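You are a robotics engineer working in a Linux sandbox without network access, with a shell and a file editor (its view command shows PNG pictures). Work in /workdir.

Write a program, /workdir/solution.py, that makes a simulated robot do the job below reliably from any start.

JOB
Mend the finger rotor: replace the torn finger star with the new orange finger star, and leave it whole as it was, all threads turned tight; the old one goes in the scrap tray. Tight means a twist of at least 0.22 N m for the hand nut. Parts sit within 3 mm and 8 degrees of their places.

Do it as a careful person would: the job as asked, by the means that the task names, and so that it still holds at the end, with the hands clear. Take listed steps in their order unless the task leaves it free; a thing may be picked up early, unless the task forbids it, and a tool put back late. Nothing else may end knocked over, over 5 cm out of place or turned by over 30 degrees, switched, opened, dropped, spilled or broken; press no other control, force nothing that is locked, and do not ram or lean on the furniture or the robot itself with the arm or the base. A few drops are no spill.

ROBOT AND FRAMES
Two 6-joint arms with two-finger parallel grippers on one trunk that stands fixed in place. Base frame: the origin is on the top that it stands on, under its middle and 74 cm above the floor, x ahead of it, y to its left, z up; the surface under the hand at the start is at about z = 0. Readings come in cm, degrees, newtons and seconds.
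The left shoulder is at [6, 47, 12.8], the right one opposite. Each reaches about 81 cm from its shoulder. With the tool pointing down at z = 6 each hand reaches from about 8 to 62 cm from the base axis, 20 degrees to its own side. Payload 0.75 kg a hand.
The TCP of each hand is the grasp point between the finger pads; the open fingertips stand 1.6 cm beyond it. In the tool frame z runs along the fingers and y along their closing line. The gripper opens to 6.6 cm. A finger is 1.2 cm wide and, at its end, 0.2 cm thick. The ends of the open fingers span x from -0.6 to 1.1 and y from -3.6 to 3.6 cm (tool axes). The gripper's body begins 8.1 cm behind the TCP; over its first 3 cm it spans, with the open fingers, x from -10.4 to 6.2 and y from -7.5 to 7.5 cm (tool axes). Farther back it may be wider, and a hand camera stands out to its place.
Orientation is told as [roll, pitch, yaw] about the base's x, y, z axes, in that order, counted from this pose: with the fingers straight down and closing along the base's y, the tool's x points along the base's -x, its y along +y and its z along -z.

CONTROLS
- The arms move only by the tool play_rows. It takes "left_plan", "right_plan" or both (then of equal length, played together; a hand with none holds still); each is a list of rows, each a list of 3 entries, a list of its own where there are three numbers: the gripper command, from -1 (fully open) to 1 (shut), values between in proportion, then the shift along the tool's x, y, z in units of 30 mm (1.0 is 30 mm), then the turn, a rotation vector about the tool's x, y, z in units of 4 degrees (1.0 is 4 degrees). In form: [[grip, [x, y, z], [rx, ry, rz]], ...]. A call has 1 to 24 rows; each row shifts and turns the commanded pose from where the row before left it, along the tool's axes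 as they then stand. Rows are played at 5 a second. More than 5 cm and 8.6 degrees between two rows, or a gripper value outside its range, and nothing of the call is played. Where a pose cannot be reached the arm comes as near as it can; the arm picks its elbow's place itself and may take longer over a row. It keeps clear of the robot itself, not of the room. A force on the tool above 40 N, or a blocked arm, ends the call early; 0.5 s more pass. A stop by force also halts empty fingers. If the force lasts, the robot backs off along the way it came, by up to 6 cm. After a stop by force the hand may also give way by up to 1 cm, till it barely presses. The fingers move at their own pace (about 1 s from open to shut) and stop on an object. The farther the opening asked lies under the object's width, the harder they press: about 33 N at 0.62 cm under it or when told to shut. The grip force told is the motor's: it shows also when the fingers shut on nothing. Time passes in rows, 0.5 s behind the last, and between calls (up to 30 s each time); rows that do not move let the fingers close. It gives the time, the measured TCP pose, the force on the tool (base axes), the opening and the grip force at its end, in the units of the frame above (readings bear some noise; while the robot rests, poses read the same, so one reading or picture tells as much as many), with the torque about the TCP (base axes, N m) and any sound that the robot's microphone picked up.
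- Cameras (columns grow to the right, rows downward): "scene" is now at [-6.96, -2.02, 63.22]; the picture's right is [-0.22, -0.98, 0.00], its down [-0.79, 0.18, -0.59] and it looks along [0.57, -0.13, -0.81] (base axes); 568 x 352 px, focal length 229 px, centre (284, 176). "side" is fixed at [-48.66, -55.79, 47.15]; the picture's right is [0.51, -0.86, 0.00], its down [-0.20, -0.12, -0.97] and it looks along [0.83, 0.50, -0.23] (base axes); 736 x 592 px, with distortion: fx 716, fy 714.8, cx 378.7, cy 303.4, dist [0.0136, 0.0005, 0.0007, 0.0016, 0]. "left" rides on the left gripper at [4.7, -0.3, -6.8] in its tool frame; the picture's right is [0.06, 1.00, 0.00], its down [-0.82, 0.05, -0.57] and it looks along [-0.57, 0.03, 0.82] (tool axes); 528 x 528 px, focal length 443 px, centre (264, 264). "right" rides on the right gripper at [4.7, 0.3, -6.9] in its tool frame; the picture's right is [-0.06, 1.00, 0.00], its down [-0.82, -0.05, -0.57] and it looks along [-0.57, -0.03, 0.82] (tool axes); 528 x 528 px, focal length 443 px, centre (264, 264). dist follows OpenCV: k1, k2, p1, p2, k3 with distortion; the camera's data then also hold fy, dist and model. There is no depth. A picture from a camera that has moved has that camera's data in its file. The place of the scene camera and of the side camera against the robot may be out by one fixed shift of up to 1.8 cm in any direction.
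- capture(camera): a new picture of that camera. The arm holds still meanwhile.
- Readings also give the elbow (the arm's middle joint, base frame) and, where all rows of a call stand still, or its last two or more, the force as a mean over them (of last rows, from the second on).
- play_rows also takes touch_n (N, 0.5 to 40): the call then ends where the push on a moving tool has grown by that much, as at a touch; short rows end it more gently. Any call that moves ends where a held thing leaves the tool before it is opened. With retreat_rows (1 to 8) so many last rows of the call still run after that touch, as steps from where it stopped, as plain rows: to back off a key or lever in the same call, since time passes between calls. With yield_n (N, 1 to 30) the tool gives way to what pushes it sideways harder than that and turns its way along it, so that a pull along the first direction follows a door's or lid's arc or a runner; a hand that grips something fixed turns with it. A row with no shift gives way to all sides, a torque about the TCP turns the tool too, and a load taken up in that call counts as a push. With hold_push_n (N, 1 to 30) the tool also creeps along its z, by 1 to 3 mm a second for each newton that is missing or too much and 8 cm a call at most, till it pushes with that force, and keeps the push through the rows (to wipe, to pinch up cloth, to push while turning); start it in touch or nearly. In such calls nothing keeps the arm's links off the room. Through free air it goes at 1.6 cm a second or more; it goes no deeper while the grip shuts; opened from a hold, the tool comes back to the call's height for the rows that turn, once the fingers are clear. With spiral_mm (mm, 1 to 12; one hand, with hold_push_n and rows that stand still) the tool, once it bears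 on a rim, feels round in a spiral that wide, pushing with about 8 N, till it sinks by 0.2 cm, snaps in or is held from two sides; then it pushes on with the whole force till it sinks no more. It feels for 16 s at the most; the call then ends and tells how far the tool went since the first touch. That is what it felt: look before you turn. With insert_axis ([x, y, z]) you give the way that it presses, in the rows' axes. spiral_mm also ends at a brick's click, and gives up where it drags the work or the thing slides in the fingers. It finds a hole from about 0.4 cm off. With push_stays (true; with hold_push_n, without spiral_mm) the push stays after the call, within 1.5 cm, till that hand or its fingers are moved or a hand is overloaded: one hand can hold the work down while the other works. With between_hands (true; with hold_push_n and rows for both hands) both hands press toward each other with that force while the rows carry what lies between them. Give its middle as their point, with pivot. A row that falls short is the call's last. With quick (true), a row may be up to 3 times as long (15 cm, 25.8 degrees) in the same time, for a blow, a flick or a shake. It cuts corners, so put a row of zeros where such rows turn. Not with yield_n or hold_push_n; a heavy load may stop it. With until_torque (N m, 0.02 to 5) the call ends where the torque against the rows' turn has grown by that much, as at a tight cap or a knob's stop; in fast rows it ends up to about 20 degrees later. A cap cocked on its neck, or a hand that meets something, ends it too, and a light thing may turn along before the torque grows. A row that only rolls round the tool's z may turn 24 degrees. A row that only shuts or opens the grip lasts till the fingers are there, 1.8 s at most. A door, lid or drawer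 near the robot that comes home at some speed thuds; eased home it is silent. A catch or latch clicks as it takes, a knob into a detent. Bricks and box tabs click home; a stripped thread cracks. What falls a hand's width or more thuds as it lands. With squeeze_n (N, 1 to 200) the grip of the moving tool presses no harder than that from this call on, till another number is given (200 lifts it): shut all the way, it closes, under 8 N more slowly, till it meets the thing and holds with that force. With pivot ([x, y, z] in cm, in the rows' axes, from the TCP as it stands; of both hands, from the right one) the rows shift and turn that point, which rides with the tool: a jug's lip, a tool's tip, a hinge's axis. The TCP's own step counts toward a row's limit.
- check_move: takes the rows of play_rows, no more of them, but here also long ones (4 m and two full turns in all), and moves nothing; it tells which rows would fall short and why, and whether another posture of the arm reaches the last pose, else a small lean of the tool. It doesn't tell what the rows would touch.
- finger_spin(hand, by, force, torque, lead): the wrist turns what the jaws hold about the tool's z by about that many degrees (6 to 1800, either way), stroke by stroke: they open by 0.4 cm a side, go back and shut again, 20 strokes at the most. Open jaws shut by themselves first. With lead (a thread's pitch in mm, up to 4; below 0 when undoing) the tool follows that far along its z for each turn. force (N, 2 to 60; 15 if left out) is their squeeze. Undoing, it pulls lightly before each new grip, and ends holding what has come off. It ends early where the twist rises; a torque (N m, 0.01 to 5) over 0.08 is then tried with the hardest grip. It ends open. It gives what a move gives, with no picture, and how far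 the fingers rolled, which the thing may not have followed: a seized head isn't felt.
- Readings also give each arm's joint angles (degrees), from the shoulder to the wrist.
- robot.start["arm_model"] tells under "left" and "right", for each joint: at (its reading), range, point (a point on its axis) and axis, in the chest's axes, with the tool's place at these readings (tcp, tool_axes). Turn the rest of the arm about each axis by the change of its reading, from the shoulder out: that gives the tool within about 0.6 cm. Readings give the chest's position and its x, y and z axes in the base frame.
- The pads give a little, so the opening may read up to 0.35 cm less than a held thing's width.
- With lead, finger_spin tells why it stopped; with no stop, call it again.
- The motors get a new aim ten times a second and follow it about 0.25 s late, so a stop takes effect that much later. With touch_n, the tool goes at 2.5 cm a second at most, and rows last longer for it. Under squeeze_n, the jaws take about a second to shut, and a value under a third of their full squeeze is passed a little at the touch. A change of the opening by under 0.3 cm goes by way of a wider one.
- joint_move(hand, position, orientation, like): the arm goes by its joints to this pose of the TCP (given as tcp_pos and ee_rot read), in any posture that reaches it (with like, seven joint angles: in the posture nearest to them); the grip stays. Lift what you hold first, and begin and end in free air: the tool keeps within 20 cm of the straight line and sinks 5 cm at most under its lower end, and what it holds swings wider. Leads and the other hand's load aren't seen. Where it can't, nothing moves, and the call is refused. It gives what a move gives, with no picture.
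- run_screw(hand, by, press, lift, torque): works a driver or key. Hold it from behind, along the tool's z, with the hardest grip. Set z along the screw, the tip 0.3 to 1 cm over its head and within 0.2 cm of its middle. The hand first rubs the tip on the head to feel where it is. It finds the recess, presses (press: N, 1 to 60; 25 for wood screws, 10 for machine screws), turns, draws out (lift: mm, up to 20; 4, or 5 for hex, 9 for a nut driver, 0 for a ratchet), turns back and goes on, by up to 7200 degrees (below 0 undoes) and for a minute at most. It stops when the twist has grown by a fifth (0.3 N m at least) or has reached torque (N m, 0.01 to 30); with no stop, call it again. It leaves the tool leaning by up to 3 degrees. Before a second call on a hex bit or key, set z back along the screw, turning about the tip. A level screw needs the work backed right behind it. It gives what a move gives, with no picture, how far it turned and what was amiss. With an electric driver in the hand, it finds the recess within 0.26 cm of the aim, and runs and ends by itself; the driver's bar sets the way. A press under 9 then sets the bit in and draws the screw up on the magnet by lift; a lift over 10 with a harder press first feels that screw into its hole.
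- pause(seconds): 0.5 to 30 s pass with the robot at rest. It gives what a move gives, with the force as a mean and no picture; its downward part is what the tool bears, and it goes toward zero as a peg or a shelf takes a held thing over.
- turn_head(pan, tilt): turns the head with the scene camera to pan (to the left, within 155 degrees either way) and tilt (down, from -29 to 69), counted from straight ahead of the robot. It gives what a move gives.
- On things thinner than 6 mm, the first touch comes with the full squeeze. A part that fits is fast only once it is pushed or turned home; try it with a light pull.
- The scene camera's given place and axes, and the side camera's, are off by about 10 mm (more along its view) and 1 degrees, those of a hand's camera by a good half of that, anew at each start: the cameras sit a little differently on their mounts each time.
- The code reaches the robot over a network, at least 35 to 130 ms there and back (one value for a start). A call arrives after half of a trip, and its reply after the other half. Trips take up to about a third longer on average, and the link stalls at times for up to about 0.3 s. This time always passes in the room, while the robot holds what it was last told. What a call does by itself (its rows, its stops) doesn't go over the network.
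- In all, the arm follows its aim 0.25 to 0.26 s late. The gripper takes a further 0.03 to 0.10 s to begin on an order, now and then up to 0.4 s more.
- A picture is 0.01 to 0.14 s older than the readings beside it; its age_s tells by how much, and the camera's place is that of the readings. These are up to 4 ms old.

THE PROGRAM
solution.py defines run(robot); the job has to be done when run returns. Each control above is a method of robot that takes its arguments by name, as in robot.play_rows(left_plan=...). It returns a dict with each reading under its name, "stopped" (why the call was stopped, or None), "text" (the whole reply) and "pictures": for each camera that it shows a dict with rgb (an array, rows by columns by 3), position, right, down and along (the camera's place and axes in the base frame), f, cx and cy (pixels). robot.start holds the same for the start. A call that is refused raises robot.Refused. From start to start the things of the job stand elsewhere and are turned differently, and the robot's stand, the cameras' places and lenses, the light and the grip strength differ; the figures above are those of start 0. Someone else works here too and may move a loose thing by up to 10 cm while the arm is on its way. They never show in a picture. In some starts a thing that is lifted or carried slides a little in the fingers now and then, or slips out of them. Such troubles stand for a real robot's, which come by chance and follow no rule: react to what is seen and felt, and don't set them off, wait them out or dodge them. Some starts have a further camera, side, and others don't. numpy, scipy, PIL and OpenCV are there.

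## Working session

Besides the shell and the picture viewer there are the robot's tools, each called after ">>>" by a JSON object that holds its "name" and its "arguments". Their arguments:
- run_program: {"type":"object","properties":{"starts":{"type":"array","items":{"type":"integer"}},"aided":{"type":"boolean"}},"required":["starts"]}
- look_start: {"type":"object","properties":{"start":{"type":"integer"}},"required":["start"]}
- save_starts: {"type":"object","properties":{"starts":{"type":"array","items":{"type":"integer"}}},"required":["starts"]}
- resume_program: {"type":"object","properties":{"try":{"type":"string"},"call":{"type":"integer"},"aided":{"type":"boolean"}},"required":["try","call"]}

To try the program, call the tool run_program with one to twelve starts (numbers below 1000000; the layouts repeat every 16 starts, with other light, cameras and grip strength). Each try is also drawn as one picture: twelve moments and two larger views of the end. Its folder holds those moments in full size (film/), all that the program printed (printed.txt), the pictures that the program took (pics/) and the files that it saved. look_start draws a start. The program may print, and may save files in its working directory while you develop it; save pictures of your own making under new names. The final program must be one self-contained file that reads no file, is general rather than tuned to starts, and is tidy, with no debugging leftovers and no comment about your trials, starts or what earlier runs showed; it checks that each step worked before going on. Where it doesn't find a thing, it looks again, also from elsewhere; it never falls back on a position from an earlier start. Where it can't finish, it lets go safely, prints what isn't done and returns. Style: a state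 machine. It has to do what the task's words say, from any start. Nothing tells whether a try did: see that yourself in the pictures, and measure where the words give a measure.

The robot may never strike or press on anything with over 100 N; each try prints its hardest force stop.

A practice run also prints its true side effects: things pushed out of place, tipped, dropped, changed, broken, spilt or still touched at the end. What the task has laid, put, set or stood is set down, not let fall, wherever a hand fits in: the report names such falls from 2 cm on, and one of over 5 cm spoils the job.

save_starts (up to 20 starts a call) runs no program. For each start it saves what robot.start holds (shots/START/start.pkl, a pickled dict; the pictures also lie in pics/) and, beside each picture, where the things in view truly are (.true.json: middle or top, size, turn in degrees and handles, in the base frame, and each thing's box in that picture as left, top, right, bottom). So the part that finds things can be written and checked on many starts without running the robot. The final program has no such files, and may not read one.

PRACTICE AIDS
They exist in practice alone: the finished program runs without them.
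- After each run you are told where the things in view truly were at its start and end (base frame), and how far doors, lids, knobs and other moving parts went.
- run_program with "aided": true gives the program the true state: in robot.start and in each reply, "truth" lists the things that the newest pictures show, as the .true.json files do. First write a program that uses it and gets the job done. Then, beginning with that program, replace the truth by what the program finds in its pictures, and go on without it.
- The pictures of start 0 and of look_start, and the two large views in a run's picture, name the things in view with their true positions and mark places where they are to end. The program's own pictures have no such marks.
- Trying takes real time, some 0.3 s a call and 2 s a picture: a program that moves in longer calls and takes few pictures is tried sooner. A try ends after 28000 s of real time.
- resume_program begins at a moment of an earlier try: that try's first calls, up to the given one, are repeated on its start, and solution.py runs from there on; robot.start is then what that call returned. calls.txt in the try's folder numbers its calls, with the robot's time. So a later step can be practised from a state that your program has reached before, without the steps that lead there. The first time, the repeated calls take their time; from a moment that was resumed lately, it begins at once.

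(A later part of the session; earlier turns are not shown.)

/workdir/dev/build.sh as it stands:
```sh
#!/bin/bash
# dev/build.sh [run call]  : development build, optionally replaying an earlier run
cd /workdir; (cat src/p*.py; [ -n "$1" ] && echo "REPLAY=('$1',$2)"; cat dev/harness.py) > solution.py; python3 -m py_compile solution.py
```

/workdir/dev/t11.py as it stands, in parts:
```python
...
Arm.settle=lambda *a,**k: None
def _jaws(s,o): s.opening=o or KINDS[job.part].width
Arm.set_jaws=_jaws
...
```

```bash
cd /workdir; sed -n 1,330p src/p6_job.py
```

```text
# ---------------------------------------------------------------------- job

ROUGH, FINE = spread(0.15, 0.2, 1.0, 1.5), spread(0.07, 0.25, 0.6, 1.0)
NUT = "hand nut"
TIGHTENING, ENOUGH_TIGHTENING = 0.45, 0.33  # N m as read, which includes the wrist's own friction
CLEAR_OF_SHAFT = SHAFT_TOP + 4.7
MOST_STEPS, MOST_TROUBLES = 200, 14
HEAD_POSES = ((0, 60), (-25, 55), (25, 55))

# Views of the rotor: the TCP's distance from it, its height, and its heading against the arm's own.
TOURS = {"right": ((16, 25, 0), (22, 11, 10), (8.5, 24.5, -45), (11, 24.5, 50)),
         "left": ((16, 25, 0), (22, 11, -20), (7, 25, -80), (5, 24.5, 95), (6, 25, 7))}
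SPARE_VIEWS = ((22, 15, 0), (14, 24, -25), (14, 24, 30))


def view_of(arm, T, distance, height, aside_deg):
    """A pose of the hand from which its camera looks toward T."""
    yaw = arm.chain.bearing(T[:3, 3]) + aside_deg * DEG
    return at_height(tool_down(T[:3, 3] - distance * heading(yaw), yaw), height)


def measure(picture, name, T, sigma, blockers=()):
    """The fit of a part that lies about so."""
    kind = KINDS[name]
    return max((fit(picture, [(kind.shapes, pose())], T @ upright((0, 0, 0), yaw * DEG), sigma,
                    (14, 10, 7, 5, 3, 2, 2), blockers, kind.height / 2)
                for yaw in ((0, -20, 20) if name == NUT else (0,))), key=lambda found: found.quality)


def nearest(poses, T):
    """Of the poses the one that is turned least against T."""
    return min(poses, key=lambda S: np.linalg.norm(difference(S, T)[3:]))


def sits_askew(arm):
    """Whether the load is too far out of line with the hand to go on the shaft."""
    most_offset, most_tilt = (0.4, 4.5) if arm.load == NUT else (0.9, 7)
    return np.hypot(*arm.in_hand[:2, 3]) > most_offset or np.linalg.norm(lean_of(arm.in_hand)) > most_tilt * DEG


class Job:
    """The state machine. Each state is a method that gives the next one."""

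    def __init__(self, robot):
        self.robot, self.left, self.right = robot, Arm(robot, "left"), Arm(robot, "right")
        self.arms = [self.left, self.right]
        self.bench, self.scene_error = Bench(self.arms), pose()
        self.arm = self.part = None  # the arm at work, and the part that it deals with
        self.top_height = SEATS[NUT]  # of the underside of the top part on the shaft
        self.handed_over, self.troubled = set(), set()
        self.tight = self.needs_new_grip = False
        self.troubles = 0

    def run(self):
        state, steps = self.survey, 0
        while state and steps < MOST_STEPS and self.troubles < MOST_TROUBLES:
            state, steps = self.attempt(state), steps + 1
        if state:
            self.give_up()

    def attempt(self, state):
        dbg('STATE', state.__name__, self.part, self.arm and self.arm.side)  #D
        try:
            return state()
        except (Trouble, self.robot.Refused) as trouble:
            print(f"{state.__name__}: {trouble}")
            dbg('TROUBLE', trouble)  #D
            self.troubles += 1
            return self.recover

    def give_up(self):
        """Put down what the hand holds, stand clear and say what is left to do."""
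        bench = self.bench
        if bench.tray is not None:
            self.attempt(self.recover)
            if self.arm.load:
                self.attempt(self.park)
        if bench.rotor is not None:
            self.attempt(self.stand_aside)
        undone = [f"the {name} is not on the rotor" for name in MENDED if name not in bench.stack]
        if not bench.in_tray("torn star"):
            undone.append("the torn star is not in the scrap tray")
        if not self.tight:
            undone.append(f"the {NUT} has not been turned tight")
        print("Not done:", "; ".join(undone) or "the last look over the table")

    # ---- seeing

    def overviews(self):
        """Pictures of the whole table, with the head turned one way after another."""
        for pan, tilt in HEAD_POSES:
            self.robot.turn_head(pan=pan, tilt=tilt)
            shot = self.robot.capture(camera="scene")["pictures"]["scene"]
            yield Picture(shot, self.scene_error @ Picture.told_pose(shot))

    def spot(self, what, finder):
        """What the finder makes of the first overview that shows the thing, and that picture."""
        for picture in self.overviews():
            found = finder(picture)
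            if found is not None:
                return found, picture
        raise Trouble(f"the {what} is not in sight")

    def look_over(self):
        """Stand both arms aside, and find the tray and whatever else stands about. Gives the picture."""
        bench = self.bench
        self.stand_aside()
        bench.tray, picture = self.spot("scrap tray", find_tray)
        bench.leaflet = find_leaflet(picture)
        bench.map_clutter(picture)
        dbg('look over', p6(bench.tray), bench.leaflet is not None and p6(bench.leaflet), bench.cluttered.sum())  #D
        return picture

    def sight_rotor(self, arm, picture):
        """The rotor's pose as this hand sees it."""
        bench = self.bench
        found = fit(picture, rotor_model(bench.stack), bench.rotor, spread(0.1, 0.1, 0.2, 0.3),
                    blockers=arm.blockers + [(SHAFT, bench.rotor)], height=17)
        dbg('rotor q %.2f' % found.quality, found.count, d6(found.pose @ pose(19 * UP), bench.rotor @ pose(19 * UP)))  #D
        return found.pose if found.quality > 0.5 else bench.rotor

    def sight_on_shaft(self, arm, name, heights):
        """The pose of a part on the shaft, at about one of the heights, in a new picture of this hand; or None."""
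        picture, rotor = arm.look(), self.bench.rotor
        fits = [measure(picture, name, rotor @ pose(z * UP), spread(0.1, 0.4, 2, 4), arm.jaws + [(SHAFT, rotor)])
                for z in heights]
        found = max(fits, key=lambda found: found.quality)
        dbg('on shaft', name, 'q %.2f' % found.quality, found.count, d6(found.pose, rotor))  #D
        if found.quality < 0.45:
            return None
        return upright((*self.sight_rotor(arm, picture)[:2, 3], found.pose[2, 3]), yaw_of(found.pose))

    def find_on_shaft(self, name, heights, way=0):
        """Look for a part on the shaft from just over it, from a few sides if need be. Gives its pose, or None."""
        arm, bench = self.use(self.left), self.bench
        arm.open_jaws(open_for(name))
        for view in self.over_shaft([at_height(T, CLEAR_OF_SHAFT) for T in grips_on(name, bench.rotor)], way)[:3]:
            bench.travel(arm, view)
            T = self.sight_on_shaft(arm, name, heights)
            if T is not None:
                return T
        return None

    def sight_on_table(self, arm, name, expected):
        """The part's pose in a new picture of this hand, or None."""
        bench, picture = self.bench, arm.look()
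        blockers = arm.jaws + placed(rotor_model(bench.stack) + [(SHAFT, pose())], bench.rotor)
        places = [expected] + [T for T in likely_places(picture, name, 2) if bench.is_vacant(T, name)]
        fits = [measure(picture, name, T, spread(0.6, 0.15, 1, 6), blockers) for T in places]
        found = max(fits, key=lambda found: found.quality * min(found.count, 40))
        dbg('on table', name, ['%.2f/%d' % (f.quality, f.count) for f in fits], p6(found.pose), tr(name))  #D
        if found.quality > 0.5 and found.count > 30:
            bench.note_part(name, found.pose)
        else:
            bench.loose[name] = None
        return bench.loose[name]

    def look_toward(self, T):
        """Take a hand to where its camera sees this place on the table. Gives its arm, or None."""
        arms = sorted(self.arms, key=lambda arm: np.linalg.norm(arm.chain.shoulder - T[:3, 3]))
        for stance, aside, arm in itertools.product(((7, 14), (14, 25)), (0, 50, -50), arms):
            view = view_of(arm, T, *stance, aside)
            if self.bench.can_go(arm, view):
                self.bench.travel(self.use(arm), view)
                return arm
        return None

    def check_load(self, arm):
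        """See how the load sits in the jaws, where it may have slid or swung. Gives the picture."""
        name = arm.load
        if not holds(arm, name):
            raise Trouble(f"the {name} is not in the jaws")
        picture, blockers, fits = arm.look(), arm.jaws + [(SHAFT, self.bench.rotor)], []
        for sunk, swing in ((0, 0), (0.7, 0), (0, 12), (0, -12), (0, 24), (0, -24)):
            T = arm.tool @ twist(np.array([0, 0, sunk, 0, swing * DEG, 0]), 1.2 * UP) @ arm.in_hand
            fits.append(measure(picture, name, T, spread(0.3, 0.3, 3, 3), blockers))
            if fits[-1].quality > 0.6:
                break
        found = max(fits, key=lambda found: found.quality)
        dbg('in hand', name, ['%.2f' % f.quality for f in fits], found.count, d6(found.pose, arm.carried), 'sits', (inv(arm.tool) @ found.pose)[:3, 3], '%.1f' % (np.linalg.norm(lean_of(inv(arm.tool) @ found.pose)) / DEG), tr(name))  #D
        if found.quality > 0.45:
            arm.in_hand = inv(arm.tool) @ found.pose
        self.needs_new_grip |= found.quality <= 0.45 or sits_askew(arm)
        return picture

    # ---- handling

    def rest(self, arm):
        T = tool_down((*(arm.chain.shoulder[:2] + (24, 0)), 28), 0)
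        if apart(arm.tool, T) > 2:
            self.bench.travel(arm, T)

    def stand_aside(self):
        for arm in self.arms:
            self.rest(arm)

    def other(self, arm):
        return self.right if arm is self.left else self.left

    def use(self, arm):
        """Have this arm work, and the other one stand aside."""
        self.rest(self.other(arm))
        self.arm = arm
        return arm

    def over_shaft(self, poses, way=0):
        """The poses that the left hand can take, those first that need little turning or leave room to turn that way."""
        arm = self.left
        options = [(arm.chain.guess(T, margin=10 * DEG), T) for T in poses if arm.reaches(T)]
        options = [(way * q[5] if way else abs(q[5] - arm.q[5] / 2), T) for q, T in options if q is not None]
        if not options:
            raise Trouble("the left arm does not reach over the shaft")
        return [T for _, T in sorted(options, key=lambda option: option[0])]

    def close_on(self, arm, name, T):
        """Shut the jaws on the part, which lies at T."""
        arm.set_jaws(shut_for(name))
        if not holds(arm, name):
            arm.open_jaws(open_for(name))
            raise Trouble(f"the jaws missed the {name}")
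        arm.load, arm.in_hand, self.needs_new_grip = name, inv(arm.tool) @ T, False

    def let_go(self, arm):
        """Open the jaws. Gives the pose of what they held."""
        name, T = arm.load, arm.carried
        arm.open_jaws(open_for(name))
        arm.load = None
        return T

    def grip_on_shaft(self, way=0):
        """Look at the top part on the shaft, and grip it with the left hand."""
        arm, name = self.left, self.bench.stack[-1]
        T = self.find_on_shaft(name, [self.top_height], way)
        if T is None:
            raise Trouble(f"the {name} is not seen on the shaft")
        grip = tool_down(T[:3, 3] + (KINDS[name].pinch + Jaw.TIP) * UP, yaw_of(arm.tool))
        if name.endswith("star"):
            grip = nearest(grips_on(name, T), grip)
        arm.move(grip, step=1.2)
        arm.settle(grip, ROUGH, Jaw.TIP)
        self.close_on(arm, name, T)
        return arm

    def lift_off_shaft(self, arm):
        stack = self.bench.stack
        stack.pop()
        self.top_height = SEATS[stack[-1]] if stack else None
        arm.carry_to(SHAFT_TOP + 1.5, step=0.9)
        self.check_load(arm)

    def offer_to_shaft(self, arm, way=0):
        """Bring the load in line just over the shaft."""
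        bench, name = self.bench, arm.load
        above = bench.rotor @ pose((SHAFT_TOP + 1.5) * UP)
        T = self.over_shaft([above @ upright((0, 0, 0), yaw * DEG) @ inv(arm.in_hand) for yaw in range(0, 360, 60)], way)[0]
        turned = inv(above) @ T @ arm.in_hand
        bench.travel(arm, T)
        rotor = self.sight_rotor(arm, self.check_load(arm))
        if self.needs_new_grip:
            raise Trouble(f"the {name} has shifted in the jaws")
        T = shifted(rotor @ turned @ inv(arm.in_hand), (SHAFT_TOP + 0.5) * UP)
        arm.move(T, step=0.6)
        arm.settle(T, FINE, Jaw.TIP + KINDS[name].pinch + 0.5)
        dbg('offered', d6(arm.carried, rotor))  #D

    def hover(self, arm, stand):
        """Carry the load to just over that pose."""
        self.bench.travel(arm, shifted(stand @ inv(arm.in_hand), 4.2 * UP))
        self.check_load(arm)

    def set_down(self, arm, stand):
        """Lower the load into that pose, let go and see that it stands there."""
        bench, name = self.bench, arm.load
        arm.move(shifted(stand @ inv(arm.in_hand), 0.7 * UP), step=1.0)
        dbg('lowered', d6(arm.carried, stand))  #D
        arm.touch_down(stand[2, 3])
        dbg('touched', d6(arm.carried, stand))  #D
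        if arm.carried[2, 3] > stand[2, 3] + 1.3:
            raise Trouble(f"something is in the way of the {name}")
        T = at_height(self.let_go(arm), stand[2, 3])
        bench.note_part(name, T)
        arm.move(shifted(arm.tool, 5.5 * UP), step=2)
        if self.sight_on_table(arm, name, T) is None:
            raise Trouble(f"the {name} is not where it was set down")

    def turn_nut(self, arm, angle, step=24 * DEG, **options):
        """Turn the nut on its thread, anticlockwise if positive. Gives whether its torque stopped the turn."""
        start = arm.q[5]
        stopped = arm.roll(angle, step, **options)
        if stopped and "torque" not in stopped:
            raise Trouble(f"turning the {NUT} was {stopped}")
        self.top_height = np.clip(self.top_height + (arm.q[5] - start) / (2 * np.pi) * PITCH, SEATS[NUT], THREAD_TOP)
        return bool(stopped)

    def regrip_nut(self, arm, way):
        """Open, turn the hand back by whole lobes of the nut and grip again, to go on turning that way."""
        nut = upright((*self.bench.rotor[:2, 3], self.top_height), yaw_of(self.let_go(arm)))
        arm.roll(-way * (abs(arm.roll_room(-way)) // (60 * DEG)) * 60 * DEG)
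        arm.take_as_free()
        grip = tool_down(nut[:3, 3] + (KINDS[NUT].pinch + Jaw.TIP) * UP, yaw_of(arm.tool))
        arm.settle(grip, ROUGH, Jaw.TIP, tries=5)
        self.close_on(arm, NUT, nut)

    def wind_up(self, arm):
        """Turn on against the nut's seat in small steps. Gives the greatest torque read."""
        if abs(arm.roll_room(-1)) < 30 * DEG:
            self.regrip_nut(arm, -1)
        most = 0.0
        for _ in range(14):
            arm.roll(-1.5 * DEG)
            arm.play(arm.still(3))
            most = max(most, arm.torque[2])
            if most >= TIGHTENING or not holds(arm, NUT):
                break
        return most

    # ---- states

    def survey(self):
        """Find the rotor in a picture of the whole table."""
        bench = self.bench
        if bench.rotor is not None:
            self.stand_aside()
        T, _ = self.spot("rotor", find_rotor)
        bench.rotor = upright((*T[:2, 3], 0), yaw_of(T))
        return self.calibrate

    def calibrate(self):
```

```bash
cd /workdir; sed -n 331,620p src/p6_job.py
```

```text
        """Learn the arms' and cameras' errors from views of the jaws and of the rotor."""
        bench = self.bench
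        calibration, model = Calibration(self.arms, bench.rotor), rotor_model(bench.stack)
        for arm in (self.right, self.left):
            picture, tour, seen = self.use(arm).look(), TOURS[arm.side], 0
            picture.camera = arm.told_mount
            found = fit_mount(picture, arm.opening)
            dbg('jaws q %.2f' % found.quality)  #D
            if found.quality < 0.5:
                raise Trouble(f"the {arm.side} jaws are not seen")
            calibration.add(arm, picture, found)
            for distance, height, aside in tour + SPARE_VIEWS:
                view = view_of(arm, bench.rotor, distance, height, aside)
                if seen == len(tour) or (height < 22 and not seen) or not bench.can_go(arm, view):
                    continue
                bench.travel(arm, view)
                picture, T = arm.look(), bench.rotor
                if not seen:
                    _, T = sweep(picture, model, T, grid(span(6, 0.5), span(6, 0.5), span(2, 2)), span(12, 4) * DEG, 3)
                found = fit(picture, model, T, spread(2, 2, 4, 6), (20, 14, 10, 7, 5, 3, 2, 2), arm.jaws, 12)
                dbg('view', distance, height, aside, 'q %.2f' % found.quality, found.count, d6(found.pose, bench.rotor))  #D
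                if found.quality > 0.6:
                    calibration.add(arm, picture, found, 12)
                    bench.rotor, seen = calibration.rotor, seen + 1
            if seen < 3:
                raise Trouble(f"the {arm.side} hand does not see the rotor well")
        dbg('cal', p6(bench.rotor), [(a.zero_error / DEG).round(1).tolist() for a in self.arms], 'misfit %.1f' % np.abs(calibration.misfit(calibration.x)).max())  #D
        return self.map_table

    def map_table(self):
        """Bring the scene camera in line with the hands, and find the tray and the new star."""
        bench = self.bench
        self.stand_aside()
        T, picture = self.spot("rotor", find_rotor)
        found = fit(picture, rotor_model(TORN), upright(T[:3, 3], yaw_of(bench.rotor)),
                    spread(1.5, 1.5, 1, 1), (3, 2, 2), height=8)
        self.scene_error = bench.rotor @ inv(found.pose) @ self.scene_error
        places = [T for T in likely_places(self.look_over(), "new star") if apart(T, bench.rotor) > 10]
        bench.loose["new star"] = None
        if places:
            bench.note_part("new star", places[0])
        dbg('map', [p6(T) for T in places], tr('new star'))  #D
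        return self.choose

    def choose(self):
        """Decide which part is next."""
        bench, stack = self.bench, self.bench.stack
        for name, T in bench.loose.items():
            if T is None:
                self.part = name
                return self.search
        if "torn star" in stack or (stack and stack[-1] != NUT and self.top_height > SEATS[stack[-1]] + 0.25):
            self.part = stack[-1]
            return self.unscrew if self.part == NUT else self.take_off
        if not bench.in_tray("torn star"):
            self.part = "torn star"
            if stack or np.isfinite(bench.best_grip(self.right, self.part, bench.loose[self.part])[0]):
                return self.pick_up
        if stack != MENDED:
            self.part = MENDED[len(stack)]
            return self.pick_up
        return self.finish if self.tight else self.tighten

    def unscrew(self):
        """Turn the nut stroke by stroke till a light pull takes it off."""
        arm = self.grip_on_shaft(way=1)
        self.tight = False
        for _ in range(14):
            arm.bear(-0.5)
            self.turn_nut(arm, arm.roll_room(1))
            if self.top_height > THREAD_TOP - 0.35 and arm.bear(-3) > 0.25:
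                self.lift_off_shaft(arm)
                return self.deliver
            self.regrip_nut(arm, 1)
        raise Trouble(f"the {NUT} does not come off")

    def take_off(self):
        """Draw the top part off the shaft."""
        if self.part == "torn star":
            self.look_over()
        self.lift_off_shaft(self.grip_on_shaft())
        return self.deliver

    def pick_up(self):
        """Take the part from the table, looking again on the way."""
        bench, name = self.bench, self.part
        T = bench.loose[name]
        wanted, bonus = self.right if name == "torn star" else self.left, 20 if name in self.handed_over else 2
        rating, grip, arm = max(((*bench.best_grip(arm, name, T), arm) for arm in self.arms),
                                key=lambda option: option[0] + bonus * (option[2] is wanted))
        if np.isinf(rating):
            raise Trouble(f"no hand can get at the {name}")
        dbg('grip', arm.side, 'rated %.1f' % rating, 'lean %.0f' % (np.linalg.norm(lean_of(grip)) / DEG))  #D
        self.use(arm).open_jaws(open_for(name))
        bench.travel(arm, shifted(grip, 5.5 * UP))
        for rise in (2.6, 0):
            expected, T = T, self.sight_on_table(arm, name, T)
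            if T is None or apart(T, expected) > 1.5:
                return self.choose
            grip = nearest(grips_on(name, upright(T[:3, 3], yaw_of(T)), PITCHES), grip)
            arm.move(shifted(grip, rise * UP), step=1.2)
        arm.settle(grip, ROUGH, Jaw.TIP)
        self.close_on(arm, name, T)
        del bench.loose[name]
        way_out = bench.way_out(name, T)
        if way_out.any():
            arm.move(shifted(grip, 0.9 * UP), step=0.5)
            arm.move(shifted(grip, way_out + 0.9 * UP), step=0.8)
        arm.move(shifted(grip, way_out + 4 * UP), step=1.2)
        self.check_load(arm)
        return self.deliver

    def deliver(self):
        """Decide where the part in the hand goes."""
        if self.part == "torn star":
            return self.scrap if self.arm is self.right else self.hand_over
        if self.arm is self.right:
            return self.hand_over
        if "torn star" in self.bench.stack or self.needs_new_grip:
            return self.park
        return self.screw_on if self.part == NUT else self.mount

    def park(self):
        """Stand the part on the table, on this arm's side of the rotor."""
        bench, arm = self.bench, self.arm
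        toward = unit((arm.chain.shoulder + (24, 0, 0) - bench.rotor[:3, 3]) * (1, 1, 0))
        _, stand = bench.free_stand(arm, arm, bench.rotor[:3, 3] + 14 * toward)
        if stand is None:
            raise Trouble(f"there is no free place for the {self.part}")
        self.hover(arm, stand)
        self.set_down(arm, stand)
        return self.choose

    def hand_over(self):
        """Stand the part where the other hand can take it. If the new star is in the way, that one goes first."""
        bench, arm = self.bench, self.arm
        between = (self.left.chain.shoulder + self.right.chain.shoulder) * (0.5, 0.5, 0)
        rating, stand = bench.free_stand(arm, self.other(arm), between)
        if stand is None or (rating < 1.5 and "new star" in bench.loose):
            return self.park
        self.hover(arm, stand)
        self.set_down(arm, stand)
        self.handed_over.add(self.part)
        return self.choose

    def scrap(self):
        """Lay the torn star in the tray."""
        bench, arm = self.bench, self.arm
        rating, stand = bench.best_stand(arm, None, bench.tray[:3, 3] + TRAY_FLOOR * UP)
        if np.isinf(rating):
            raise Trouble("the hand cannot get into the tray")
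        self.hover(arm, stand)
        tray = find_tray(next(self.overviews()))
        dbg('tray under the hand', tray is not None and d6(tray, bench.tray))  #D
        if tray is not None and apart(tray, bench.tray) > 2:
            raise Trouble("the tray is no longer under the hand")
        self.set_down(arm, stand)
        return self.choose

    def mount(self):
        """Slide the part down the shaft to its seat, making sure at each step of the shaft that it goes on."""
        bench, arm, name, seat = self.bench, self.arm, self.part, SEATS[self.part]
        self.offer_to_shaft(arm)
        in_line = shifted(arm.tool, -arm.carried[2, 3] * UP)
        for height in [z for z in (SHAFT_TOP - 0.7, HEX_TOP - 0.2, HEX_TOP - 1) if z > seat + 0.6] + [seat + 0.4]:
            arm.move(shifted(in_line, height * UP), step=0.5)
            dbg('down to', height, d6(arm.carried, bench.rotor))  #D
            if arm.carried[2, 3] > height + 0.5:
                raise Trouble(f"the {name} catches on the shaft")
        arm.touch_down(seat)
        dbg('seated', seat, d6(arm.carried, bench.rotor))  #D
        if arm.carried[2, 3] > seat + 0.4:
            raise Trouble(f"the {name} does not go down to its seat")
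        bench.lose(name, self.let_go(arm))
        arm.move(at_height(in_line, CLEAR_OF_SHAFT), step=2)
        T = self.sight_on_shaft(arm, name, [seat])
        if T is None:
            raise Trouble(f"the {name} is not seen on its seat")
        return self.note_on_shaft(T)

    def note_on_shaft(self, T):
        del self.bench.loose[self.part]
        self.bench.stack.append(self.part)
        self.top_height = T[2, 3]
        return self.choose

    def screw_on(self):
        """Start the nut on its thread, and try it with a light pull."""
        arm = self.arm
        self.offer_to_shaft(arm, way=-1)
        arm.carry_to(THREAD_TOP, step=0.2)
        arm.bear(3)
        dbg('nut at', d6(arm.carried, self.bench.rotor))  #D
        if arm.carried[2, 3] > THREAD_TOP + 0.2:
            raise Trouble(f"the {NUT} catches on the shaft's tip")
        self.top_height = THREAD_TOP
        binds = self.turn_nut(arm, arm.roll_room(-1), 13 * DEG, until_torque=0.2)
        dbg('nut at', d6(arm.carried, self.bench.rotor))  #D
        if arm.bear(-3) > 0.25:
            raise Trouble(f"the {NUT} has not taken its thread")
        self.bench.stack.append(NUT)
        if binds:
            self.let_go(arm)
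            return self.unscrew
        return self.tighten

    def tighten(self):
        """Run the nut down to its seat, slowly at the last, and turn it tight."""
        self.part = NUT
        arm = self.left if self.left.load else self.grip_on_shaft(way=-1)
        for _ in range(16):
            if abs(arm.roll_room(-1)) < 60 * DEG:
                self.regrip_nut(arm, -1)
            arm.bear(0.5)
            step = 24 * DEG if self.top_height > SEATS[NUT] + 0.3 else 4 * DEG
            if self.turn_nut(arm, arm.roll_room(-1), step, until_torque=0.15):
                torque = self.wind_up(arm)
                dbg('wound up to %.2f' % torque, 'counted %.2f' % self.top_height)  #D
                if torque >= ENOUGH_TIGHTENING:
                    break
        else:
            raise Trouble(f"the {NUT} does not get tight")
        self.let_go(arm)
        arm.move(at_height(arm.tool, CLEAR_OF_SHAFT), step=1.5)
        T = self.sight_on_shaft(arm, NUT, [self.top_height])
        if T is None:
            raise Trouble(f"the {NUT} is not seen on the shaft")
        self.tight = T[2, 3] < SEATS[NUT] + 0.3
        return self.choose if self.tight else self.unscrew

    def search(self):
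        """Look for a missing part: on the shaft, where the overview hints at it, and all round the rotor."""
        bench, name = self.bench, self.part
        last = bench.last_seen.get(name)
        if last is not None and apart(last, bench.rotor) < 6:
            T = self.find_on_shaft(name, [SEATS[name], HEX_TOP, THREAD_TOP])
            if T is not None:
                return self.note_on_shaft(T)
        places = likely_places(self.look_over(), name)
        if last is not None:
            places = sorted(places, key=lambda T: apart(T, last))
            places.insert(1, upright((*last[:2, 3], 0), yaw_of(last)))
        places += [bench.rotor @ pose(12 * heading(angle * DEG)) for angle in range(0, 360, 60)]
        dbg('search', [p6(T)[:2] for T in places])  #D
        for T in places:
            if bench.is_vacant(T, name) and self.look_toward(T) and self.sight_on_table(self.arm, name, T) is not None:
                return self.choose
        raise Trouble(f"the {name} is not to be found")

    def recover(self):
        """Draw the hand back, and see what it still holds and how things stand."""
        bench, arm = self.bench, self.arm
        if bench.tray is None:
            return self.survey
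        name = arm.load
        if name in bench.stack:
            self.let_go(arm)
        elif name and not holds(arm, name):
            bench.lose(name, self.let_go(arm))
        if apart(arm.tool, bench.rotor) < 3:
            arm.move(at_height(arm.tool, CLEAR_OF_SHAFT), step=1.0)
        else:
            arm.move(at_height(arm.tool, min(max(arm.tool[2, 3], 9), arm.chain.ceiling(arm.tool))), step=1.0)
            self.look_over()
        if not arm.load:
            return self.choose
        self.check_load(arm)
        self.needs_new_grip |= name in self.troubled  # at every second trouble with it
        self.troubled ^= {name}
        return self.deliver

    def finish(self):
        """Stand clear, and see that the tray still has the torn star."""
        self.look_over()
        if not self.bench.in_tray("torn star"):
            return self.choose
        print("The rotor is mended, its nut is tight and the torn star lies in the scrap tray.")
        return None


def run(robot):
    Job(robot).run()
```

```bash
cd /workdir; sed -i 's/grid(span(6, 0.5), span(6, 0.5), span(2, 2))/grid(span(8, 0.5), span(8, 0.5), span(2, 2))/' src/p6_job.py
sed -i 's/def _jaws(s,o): s.opening=o or KINDS\[job.part\].width/def _jaws(s,o): s.opening=max(o,KINDS[job.part].width)/' dev/t11.py
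cat dev/lib.py; time python3 dev/t11.py 0 1 2 3 4 5 6 7 8 9 10 11 12 13 14 15
```

```text
import glob,pickle,sys,time
from PIL import Image
for _f in sorted(glob.glob('/workdir/src/p*.py')): exec(compile(open(_f).read(),_f,'exec'))
np.set_printoptions(precision=2, suppress=True, linewidth=200)
def d6(A, B): return difference(A, B) * [1, 1, 1, 1 / DEG, 1 / DEG, 1 / DEG]
def p6(T): return d6(T, pose())
def overlay(shot,pic,model,blockers=(),scale=2,col=(0,255,255),im=None):
    if im is None: im=cv2.resize(shot['rgb'],None,fx=scale,fy=scale,interpolation=cv2.INTER_CUBIC)
    for uv in pic.project(outline(model,pic.eye,blockers)[0]):
        if np.abs(uv).max()<3000: cv2.circle(im,tuple(np.rint(((uv+0.5)*scale-0.5)*16).astype(int).tolist()),18,col,-1,cv2.LINE_AA,4)
    return im
def sheet(ims,cols,path):
    h=max(i.shape[0] for i in ims); w=max(i.shape[1] for i in ims); rows=-(-len(ims)//cols)
    out=np.zeros((rows*h,cols*w,3),np.uint8)
    for k,i in enumerate(ims): out[k//cols*h:k//cols*h+i.shape[0],k%cols*w:k%cols*w+i.shape[1]]=i
    Image.fromarray(out).save(path)
0 new at 33,-9 | tor l>12,-10 | get tor [2.8, 2.4] | tor r>30,-35 | get new [-3.1, 2.7] | new r>12,-10 | get new [2.7, 2.6] | OK 8.3
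1 new at 23,-9 | tor l>38,37 | get new [-1.5, 2.0] | new r>12,-10 | get new [2.5, 2.9] | get tor [2.8, -inf] | tor l>12,-10 | get tor [2.6, 1.8] | tor r>29,-35 | OK 7.1
2 new at 23,-14 | tor l>38,37 | get new [-inf, 2.9] | new r>12,-10 | get new [2.5, 2.9] | get tor [2.8, -inf] | tor l>12,-10 | get tor [2.6, 1.8] | tor r>30,-35 | OK 6.5
3 new at 35,-7 | tor l>10,10 | get tor [1.6, 1.3] | tor r>29,-40 | get new [-inf, -0.2] | new r>41,0 | get new [0.2, 0.3] | new l>35,37 | get new [2.9, -inf] | OK 13.0
4 new at 16,-12 | tor l>39,0 | get tor [2.6, 2.8] | tor r>30,-35 | get new [0.2, 2.9] | new r>12,-10 | get new [2.5, 2.9] | OK 7.4
5 new at 21,-10 | tor l>38,37 | get new [-1.1, 1.4] | new r>12,-10 | get new [2.7, 2.6] | get tor [3.0, -inf] | tor l>12,-10 | get tor [2.6, 1.8] | tor r>30,-35 | OK 6.7
6 new at 37,-12 | tor l>11,-10 | get tor [2.1, 1.6] | tor r>29,-35 | get new [-inf, 2.9] | new r>12,-10 | get new [2.5, 2.9] | OK 6.6
7 new at 31,-9 | tor l>12,-10 | get tor [2.8, 2.4] | tor r>30,-35 | get new [-8.5, 2.5] | new r>12,-10 | get new [2.5, 2.9] | OK 5.9
8 new at 23,-10 | tor l>38,37 | get new [-4.0, 2.0] | new r>12,-10 | get new [2.7, 2.6] | get tor [3.0, -inf] | tor l>12,-10 | get tor [2.6, 1.8] | tor r>29,-35 | OK 7.0
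9 new at 34,-7 | tor l>12,-10 | get tor [2.8, 2.4] | tor r>29,-35 | get new [-4.8, 1.6] | new r>12,-10 | get new [2.5, 2.9] | OK 9.1
10 new at 37,1 | tor l>12,-10 | get tor [2.8, 2.4] | tor r>30,-35 | get new [1.1, -0.3] | OK 8.2
11 new at 34,-14 | tor l>12,-10 | get tor [2.8, 2.4] | tor r>29,-35 | get new [-inf, 2.9] | new r>12,-10 | get new [2.5, 2.9] | OK 6.2
12 new at 36,-8 | tor l>12,-10 | get tor [2.8, 2.4] | tor r>29,-35 | get new [-0.7, 2.6] | new r>12,-10 | get new [2.5, 2.9] | OK 6.1
13 new at 32,-15 | tor l>12,-10 | get tor [2.8, 2.4] | tor r>29,-35 | get new [-inf, 2.9] | new r>12,-10 | get new [2.5, 2.9] | OK 5.7
14 new at 17,-13 | tor l>38,37 | get new [0.2, 3.0] | new r>12,-10 | get new [2.5, 2.9] | get tor [2.8, -inf] | tor l>12,-10 | get tor [2.6, 1.8] | tor r>29,-35 | OK 7.6
15 new at 36,-3 | tor l>12,-10 | get tor [2.8, 2.4] | tor r>29,-35 | get new [-6.1, 2.2] | new r>12,-10 | get new [2.5, 2.9] | OK 7.9
real	2m28.432s
user	2m33.193s
sys	0m4.926s
```

```bash
cd /workdir; dev/build.sh; rm -rf dev/src_v4; cp -r src dev/src_v4
```

```text
(no output)
```

>>> {"name": "run_program", "arguments": {"starts": [13,17,16,20,22,23,24,25], "aided": true}}

```text
start 13: the program ran to its end; ended at 608 s after 406 calls; force stops 0; side effects: none; picture: runs/015_start13/film.png
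truly, at the start (base frame, cm): orange finger star middle [23.5, 5.0, 4.2], turned -90.0 degrees; spacer middle [23.5, 5.0, 6.2], turned -90.0 degrees; green finger star middle [23.5, 5.0, 8.2], turned -90.0 degrees; spacer middle [23.5, 5.0, 10.2], turned -90.0 degrees; orange finger star middle [31.7, -14.7, 1.2], turned 14.0 degrees; spacer middle [23.5, 5.0, 14.2], turned -90.0 degrees; green finger star middle [23.5, 5.0, 16.2], turned -90.0 degrees; pressure ring middle [23.5, 5.0, 17.9], turned -90.0 degrees; hand nut middle [23.5, 5.0, 19.5], turned -90.0 degrees; torn finger star middle [23.5, 5.0, 12.2], turned -90.0 degrees; rotor scrap top [29.0, -35.0, 0.4], turned -90.0 degrees; scrap tray middle [29.0, -35.0, 1.8], turned -90.0 degrees
truly, at the end (base frame, cm): orange finger star middle [23.5, 5.0, 4.2], turned -90.0 degrees; spacer middle [23.5, 5.0, 6.2], turned -90.0 degrees; green finger star middle [23.5, 5.0, 8.2], turned -90.0 degrees; spacer middle [23.5, 5.0, 10.2], turned -90.0 degrees; orange finger star middle [23.5, 5.0, 12.2], turned 89.0 degrees; spacer middle [23.6, 5.0, 14.2], turned -90.0 degrees; green finger star middle [23.5, 5.0, 16.2], turned -90.0 degrees; pressure ring middle [23.6, 5.0, 17.9], turned -157.0 degrees; hand nut middle [23.5, 5.0, 19.5], turned -13.0 degrees; torn finger star middle [29.8, -35.1, 1.6], turned 165.0 degrees; rotor scrap top [29.0, -35.0, 0.4], turned -90.0 degrees; scrap tray middle [29.0, -35.0, 1.8], turned -90.0 degrees; filter screen middle [44.5, -55.0, 2.9], turned -98.0 degrees; leaflet middle [60.1, -26.3, 13.3], turned -91.0 degrees; grease box middle [65.0, 49.0, 3.5], turned -84.0 degrees
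The rotor is mended, its nut is tight and the torn star lies in the scrap tray.

start 17: the program ran to its end; ended at 637 s after 419 calls; force stops 0; side effects: none; picture: runs/015_start17/film.png
truly, at the start (base frame, cm): orange finger star middle [23.5, 5.0, 4.2], turned -90.0 degrees; spacer middle [23.5, 5.0, 6.2], turned -90.0 degrees; green finger star middle [23.5, 5.0, 8.2], turned -90.0 degrees; spacer middle [23.5, 5.0, 10.2], turned -90.0 degrees; orange finger star middle [22.6, -9.3, 1.2], turned 58.0 degrees; spacer middle [23.5, 5.0, 14.2], turned -90.0 degrees; green finger star middle [23.5, 5.0, 16.2], turned -90.0 degrees; pressure ring middle [23.5, 5.0, 17.9], turned -90.0 degrees; hand nut middle [23.5, 5.0, 19.5], turned -90.0 degrees; torn finger star middle [23.5, 5.0, 12.2], turned -90.0 degrees; rotor scrap top [29.0, -35.0, 0.4], turned -90.0 degrees; scrap tray middle [29.0, -35.0, 1.8], turned -90.0 degrees; leaflet middle [55.2, -23.3, 13.3], turned -78.0 degrees
truly, at the end (base frame, cm): orange finger star middle [23.5, 5.0, 4.2], turned -90.0 degrees; spacer middle [23.5, 5.0, 6.2], turned -90.0 degrees; green finger star middle [23.5, 5.0, 8.2], turned -90.0 degrees; spacer middle [23.5, 5.0, 10.2], turned -90.0 degrees; orange finger star middle [23.5, 5.0, 12.2], turned 30.0 degrees; spacer middle [23.4, 5.0, 14.2], turned 144.0 degrees; green finger star middle [23.5, 5.0, 16.2], turned -90.0 degrees; pressure ring middle [23.5, 4.9, 17.9], turned -104.0 degrees; hand nut middle [23.5, 5.0, 19.5], turned -13.0 degrees; torn finger star middle [29.1, -35.3, 1.6], turned -165.0 degrees; rotor scrap top [29.0, -35.0, 0.4], turned -90.0 degrees; filter screen middle [44.5, -55.0, 2.9], turned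 -98.0 degrees; scrap tray middle [29.0, -35.0, 1.8], turned -90.0 degrees; leaflet middle [55.2, -23.3, 13.3], turned -78.0 degrees; grease box middle [65.0, 49.0, 3.5], turned -84.0 degrees
The rotor is mended, its nut is tight and the torn star lies in the scrap tray.

start 16: the program ran to its end; ended at 652 s after 421 calls; force stops 0; side effects: none; picture: runs/015_start16/film.png
truly, at the start (base frame, cm): orange finger star middle [23.5, 5.0, 4.2], turned -90.0 degrees; spacer middle [23.5, 5.0, 6.2], turned -90.0 degrees; green finger star middle [23.5, 5.0, 8.2], turned -90.0 degrees; spacer middle [23.5, 5.0, 10.2], turned -90.0 degrees; orange finger star middle [32.9, -9.0, 1.2], turned -157.0 degrees; spacer middle [23.5, 5.0, 14.2], turned -90.0 degrees; green finger star middle [23.5, 5.0, 16.2], turned -90.0 degrees; pressure ring middle [23.5, 5.0, 17.9], turned -90.0 degrees; hand nut middle [23.5, 5.0, 19.5], turned -90.0 degrees; torn finger star middle [23.5, 5.0, 12.2], turned -90.0 degrees; rotor scrap top [29.0, -35.0, 0.4], turned -90.0 degrees; scrap tray middle [29.0, -35.0, 1.8], turned -90.0 degrees; leaflet middle [60.2, -30.1, 13.3], turned -98.0 degrees
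truly, at the end (base frame, cm): orange finger star middle [23.5, 5.0, 4.2], turned -90.0 degrees; spacer middle [23.5, 5.0, 6.2], turned -90.0 degrees; green finger star middle [23.5, 5.0, 8.2], turned -90.0 degrees; spacer middle [23.5, 5.0, 10.2], turned -90.0 degrees; orange finger star middle [23.5, 5.0, 12.2], turned -91.0 degrees; spacer middle [23.5, 5.1, 14.2], turned -151.0 degrees; green finger star middle [23.5, 5.0, 16.2], turned -91.0 degrees; pressure ring middle [23.4, 5.0, 17.9], turned -74.0 degrees; hand nut middle [23.5, 5.0, 19.5], turned 168.0 degrees; torn finger star middle [29.0, -35.1, 1.6], turned -150.0 degrees; rotor scrap top [29.0, -35.0, 0.4], turned -90.0 degrees; scrap tray middle [29.0, -35.0, 1.8], turned -90.0 degrees; filter screen middle [44.5, -55.0, 2.9], turned -98.0 degrees; leaflet middle [60.2, -30.1, 13.3], turned -98.0 degrees; grease box middle [65.0, 49.0, 3.5], turned -84.0 degrees
The rotor is mended, its nut is tight and the torn star lies in the scrap tray.

start 20: the program ran to its end; ended at 629 s after 408 calls; force stops 0; side effects: none; picture: runs/015_start20/film.png
truly, at the start (base frame, cm): orange finger star middle [23.5, 5.0, 4.2], turned -90.0 degrees; spacer middle [23.5, 5.0, 6.2], turned -90.0 degrees; green finger star middle [23.5, 5.0, 8.2], turned -90.0 degrees; spacer middle [23.5, 5.0, 10.2], turned -90.0 degrees; orange finger star middle [15.7, -12.2, 1.2], turned 160.0 degrees; spacer middle [23.5, 5.0, 14.2], turned -90.0 degrees; green finger star middle [23.5, 5.0, 16.2], turned -90.0 degrees; pressure ring middle [23.5, 5.0, 17.9], turned -90.0 degrees; hand nut middle [23.5, 5.0, 19.5], turned -90.0 degrees; torn finger star middle [23.5, 5.0, 12.2], turned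 -90.0 degrees; rotor scrap top [29.0, -35.0, 0.4], turned -90.0 degrees; scrap tray middle [29.0, -35.0, 1.8], turned -90.0 degrees; leaflet middle [54.9, -21.0, 13.3], turned -101.0 degrees
truly, at the end (base frame, cm): orange finger star middle [23.5, 5.0, 4.2], turned -90.0 degrees; spacer middle [23.5, 5.0, 6.2], turned -90.0 degrees; green finger star middle [23.5, 5.0, 8.2], turned -90.0 degrees; spacer middle [23.5, 5.0, 10.2], turned -90.0 degrees; orange finger star middle [23.5, 5.0, 12.2], turned 150.0 degrees; spacer middle [23.4, 5.1, 14.2], turned -98.0 degrees; green finger star middle [23.5, 5.0, 16.2], turned -90.0 degrees; pressure ring middle [23.5, 5.0, 17.9], turned -157.0 degrees; hand nut middle [23.5, 5.0, 19.5], turned -12.0 degrees; torn finger star middle [29.5, -35.6, 1.6], turned 134.0 degrees; rotor scrap top [29.0, -35.0, 0.4], turned -90.0 degrees; filter screen middle [44.5, -55.0, 2.9], turned -98.0 degrees; scrap tray middle [29.0, -35.0, 1.8], turned -90.0 degrees; leaflet middle [54.9, -21.0, 13.3], turned -101.0 degrees; grease box middle [65.0, 49.0, 3.5], turned -84.0 degrees
The rotor is mended, its nut is tight and the torn star lies in the scrap tray.

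start 22: the program ran to its end; ended at 633 s after 422 calls; force stops 0; side effects: none; picture: runs/015_start22/film.png
truly, at the start (base frame, cm): orange finger star middle [23.5, 5.0, 4.2], turned -90.0 degrees; spacer middle [23.5, 5.0, 6.2], turned -90.0 degrees; green finger star middle [23.5, 5.0, 8.2], turned -90.0 degrees; spacer middle [23.5, 5.0, 10.2], turned -90.0 degrees; orange finger star middle [36.5, -12.2, 1.2], turned -130.0 degrees; spacer middle [23.5, 5.0, 14.2], turned -90.0 degrees; green finger star middle [23.5, 5.0, 16.2], turned -90.0 degrees; pressure ring middle [23.5, 5.0, 17.9], turned -90.0 degrees; hand nut middle [23.5, 5.0, 19.5], turned -90.0 degrees; torn finger star middle [23.5, 5.0, 12.2], turned -90.0 degrees; rotor scrap top [29.0, -35.0, 0.4], turned -90.0 degrees; scrap tray middle [29.0, -35.0, 1.8], turned -90.0 degrees; leaflet middle [59.0, -10.8, 13.3], turned -90.0 degrees
truly, at the end (base frame, cm): orange finger star middle [23.5, 5.0, 4.2], turned -90.0 degrees; spacer middle [23.5, 5.0, 6.2], turned -91.0 degrees; green finger star middle [23.5, 5.0, 8.2], turned -91.0 degrees; spacer middle [23.5, 5.0, 10.2], turned -91.0 degrees; orange finger star middle [23.5, 5.0, 12.2], turned -91.0 degrees; spacer middle [23.5, 5.0, 14.2], turned -162.0 degrees; green finger star middle [23.5, 5.0, 16.2], turned -90.0 degrees; pressure ring middle [23.5, 5.0, 17.9], turned -158.0 degrees; hand nut middle [23.5, 5.0, 19.5], turned -12.0 degrees; torn finger star middle [29.0, -34.7, 1.6], turned -166.0 degrees; rotor scrap top [29.0, -35.0, 0.4], turned -90.0 degrees; scrap tray middle [29.0, -35.0, 1.8], turned -90.0 degrees; filter screen middle [44.5, -55.0, 2.9], turned -98.0 degrees; grease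 box middle [65.0, 49.0, 3.5], turned -84.0 degrees
The rotor is mended, its nut is tight and the torn star lies in the scrap tray.

start 23: the program ran to its end; ended at 607 s after 389 calls; force stops 0; side effects: none; picture: runs/015_start23/film.png
truly, at the start (base frame, cm): orange finger star middle [23.5, 5.0, 4.2], turned -90.0 degrees; spacer middle [23.5, 5.0, 6.2], turned -90.0 degrees; green finger star middle [23.5, 5.0, 8.2], turned -90.0 degrees; spacer middle [23.5, 5.0, 10.2], turned -90.0 degrees; orange finger star middle [30.8, -8.8, 1.2], turned -40.0 degrees; spacer middle [23.5, 5.0, 14.2], turned -90.0 degrees; green finger star middle [23.5, 5.0, 16.2], turned -90.0 degrees; pressure ring middle [23.5, 5.0, 17.9], turned -90.0 degrees; hand nut middle [23.5, 5.0, 19.5], turned -90.0 degrees; torn finger star middle [23.5, 5.0, 12.2], turned -90.0 degrees; rotor scrap top [29.0, -35.0, 0.4], turned -90.0 degrees; scrap tray middle [29.0, -35.0, 1.8], turned -90.0 degrees; leaflet middle [54.6, -28.9, 13.3], turned -90.0 degrees
truly, at the end (base frame, cm): orange finger star middle [23.5, 5.0, 4.2], turned -90.0 degrees; spacer middle [23.5, 5.0, 6.2], turned -90.0 degrees; green finger star middle [23.5, 5.0, 8.2], turned -90.0 degrees; spacer middle [23.5, 5.0, 10.2], turned -90.0 degrees; orange finger star middle [23.5, 5.0, 12.2], turned -90.0 degrees; spacer middle [23.6, 5.1, 14.2], turned -80.0 degrees; green finger star middle [23.5, 5.0, 16.2], turned -89.0 degrees; pressure ring middle [23.5, 5.0, 17.9], turned -82.0 degrees; hand nut middle [23.5, 5.0, 19.5], turned -13.0 degrees; torn finger star middle [29.2, -35.2, 1.6], turned -164.0 degrees; rotor scrap top [29.0, -35.0, 0.4], turned -90.0 degrees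; filter screen middle [44.5, -55.0, 2.9], turned -98.0 degrees; scrap tray middle [29.0, -35.0, 1.8], turned -90.0 degrees; leaflet middle [54.6, -28.9, 13.3], turned -90.0 degrees; grease box middle [65.0, 49.0, 3.5], turned -84.0 degrees
The rotor is mended, its nut is tight and the torn star lies in the scrap tray.

start 24: the program ran to its end; ended at 652 s after 423 calls; force stops 0; side effects: none; picture: runs/015_start24/film.png
truly, at the start (base frame, cm): orange finger star middle [23.5, 5.0, 4.2], turned -90.0 degrees; spacer middle [23.5, 5.0, 6.2], turned -90.0 degrees; green finger star middle [23.5, 5.0, 8.2], turned -90.0 degrees; spacer middle [23.5, 5.0, 10.2], turned -90.0 degrees; orange finger star middle [23.2, -10.4, 1.2], turned 147.0 degrees; spacer middle [23.5, 5.0, 14.2], turned -90.0 degrees; green finger star middle [23.5, 5.0, 16.2], turned -90.0 degrees; pressure ring middle [23.5, 5.0, 17.9], turned -90.0 degrees; hand nut middle [23.5, 5.0, 19.5], turned -90.0 degrees; torn finger star middle [23.5, 5.0, 12.2], turned -90.0 degrees; rotor scrap top [29.0, -35.0, 0.4], turned -90.0 degrees; leaflet middle [54.3, -13.7, 13.3], turned -88.0 degrees; scrap tray middle [29.0, -35.0, 1.8], turned -90.0 degrees
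truly, at the end (base frame, cm): orange finger star middle [23.5, 5.0, 4.2], turned -90.0 degrees; spacer middle [23.5, 5.0, 6.2], turned -90.0 degrees; green finger star middle [23.5, 5.0, 8.2], turned -90.0 degrees; spacer middle [23.5, 5.0, 10.2], turned -90.0 degrees; orange finger star middle [23.5, 5.0, 12.2], turned -150.0 degrees; spacer middle [23.4, 5.1, 14.2], turned -146.0 degrees; green finger star middle [23.5, 5.0, 16.2], turned -90.0 degrees; pressure ring middle [23.6, 5.0, 17.9], turned -158.0 degrees; hand nut middle [23.5, 5.0, 19.5], turned -12.0 degrees; torn finger star middle [28.7, -35.5, 1.6], turned 120.0 degrees; rotor scrap top [29.0, -35.0, 0.4], turned -90.0 degrees; scrap tray middle [29.0, -35.0, 1.8], turned -90.0 degrees; filter screen middle [44.5, -55.0, 2.9], turned -98.0 degrees; grease box middle [65.0, 49.0, 3.5], turned -84.0 degrees
The rotor is mended, its nut is tight and the torn star lies in the scrap tray.

start 25: the program ran to its end; ended at 584 s after 387 calls; force stops 0; side effects: none; picture: runs/015_start25/film.png
truly, at the start (base frame, cm): orange finger star middle [23.5, 5.0, 4.2], turned -90.0 degrees; spacer middle [23.5, 5.0, 6.2], turned -90.0 degrees; green finger star middle [23.5, 5.0, 8.2], turned -90.0 degrees; spacer middle [23.5, 5.0, 10.2], turned -90.0 degrees; orange finger star middle [33.5, -6.4, 1.2], turned -112.0 degrees; spacer middle [23.5, 5.0, 14.2], turned -90.0 degrees; green finger star middle [23.5, 5.0, 16.2], turned -90.0 degrees; pressure ring middle [23.5, 5.0, 17.9], turned -90.0 degrees; hand nut middle [23.5, 5.0, 19.5], turned -90.0 degrees; torn finger star middle [23.5, 5.0, 12.2], turned -90.0 degrees; rotor scrap top [29.0, -35.0, 0.4], turned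 -90.0 degrees; scrap tray middle [29.0, -35.0, 1.8], turned -90.0 degrees; leaflet middle [57.3, -23.0, 13.3], turned -94.0 degrees
truly, at the end (base frame, cm): orange finger star middle [23.5, 5.0, 4.2], turned -90.0 degrees; spacer middle [23.5, 5.0, 6.2], turned -90.0 degrees; green finger star middle [23.5, 5.0, 8.2], turned -90.0 degrees; spacer middle [23.5, 5.0, 10.2], turned -90.0 degrees; orange finger star middle [23.5, 5.0, 12.2], turned 30.0 degrees; spacer middle [23.5, 5.0, 14.2], turned -149.0 degrees; green finger star middle [23.5, 5.0, 16.2], turned -89.0 degrees; pressure ring middle [23.5, 5.0, 17.9], turned -156.0 degrees; hand nut middle [23.5, 5.0, 19.5], turned -11.0 degrees; torn finger star middle [29.3, -35.1, 1.6], turned -166.0 degrees; rotor scrap top [29.0, -35.0, 0.4], turned -90.0 degrees; filter screen middle [44.5, -55.0, 2.9], turned -98.0 degrees; scrap tray middle [29.0, -35.0, 1.8], turned -90.0 degrees; leaflet middle [57.3, -23.0, 13.3], turned -94.0 degrees; grease box middle [65.0, 49.0, 3.5], turned -84.0 degrees
The rotor is mended, its nut is tight and the torn star lies in the scrap tray.
```

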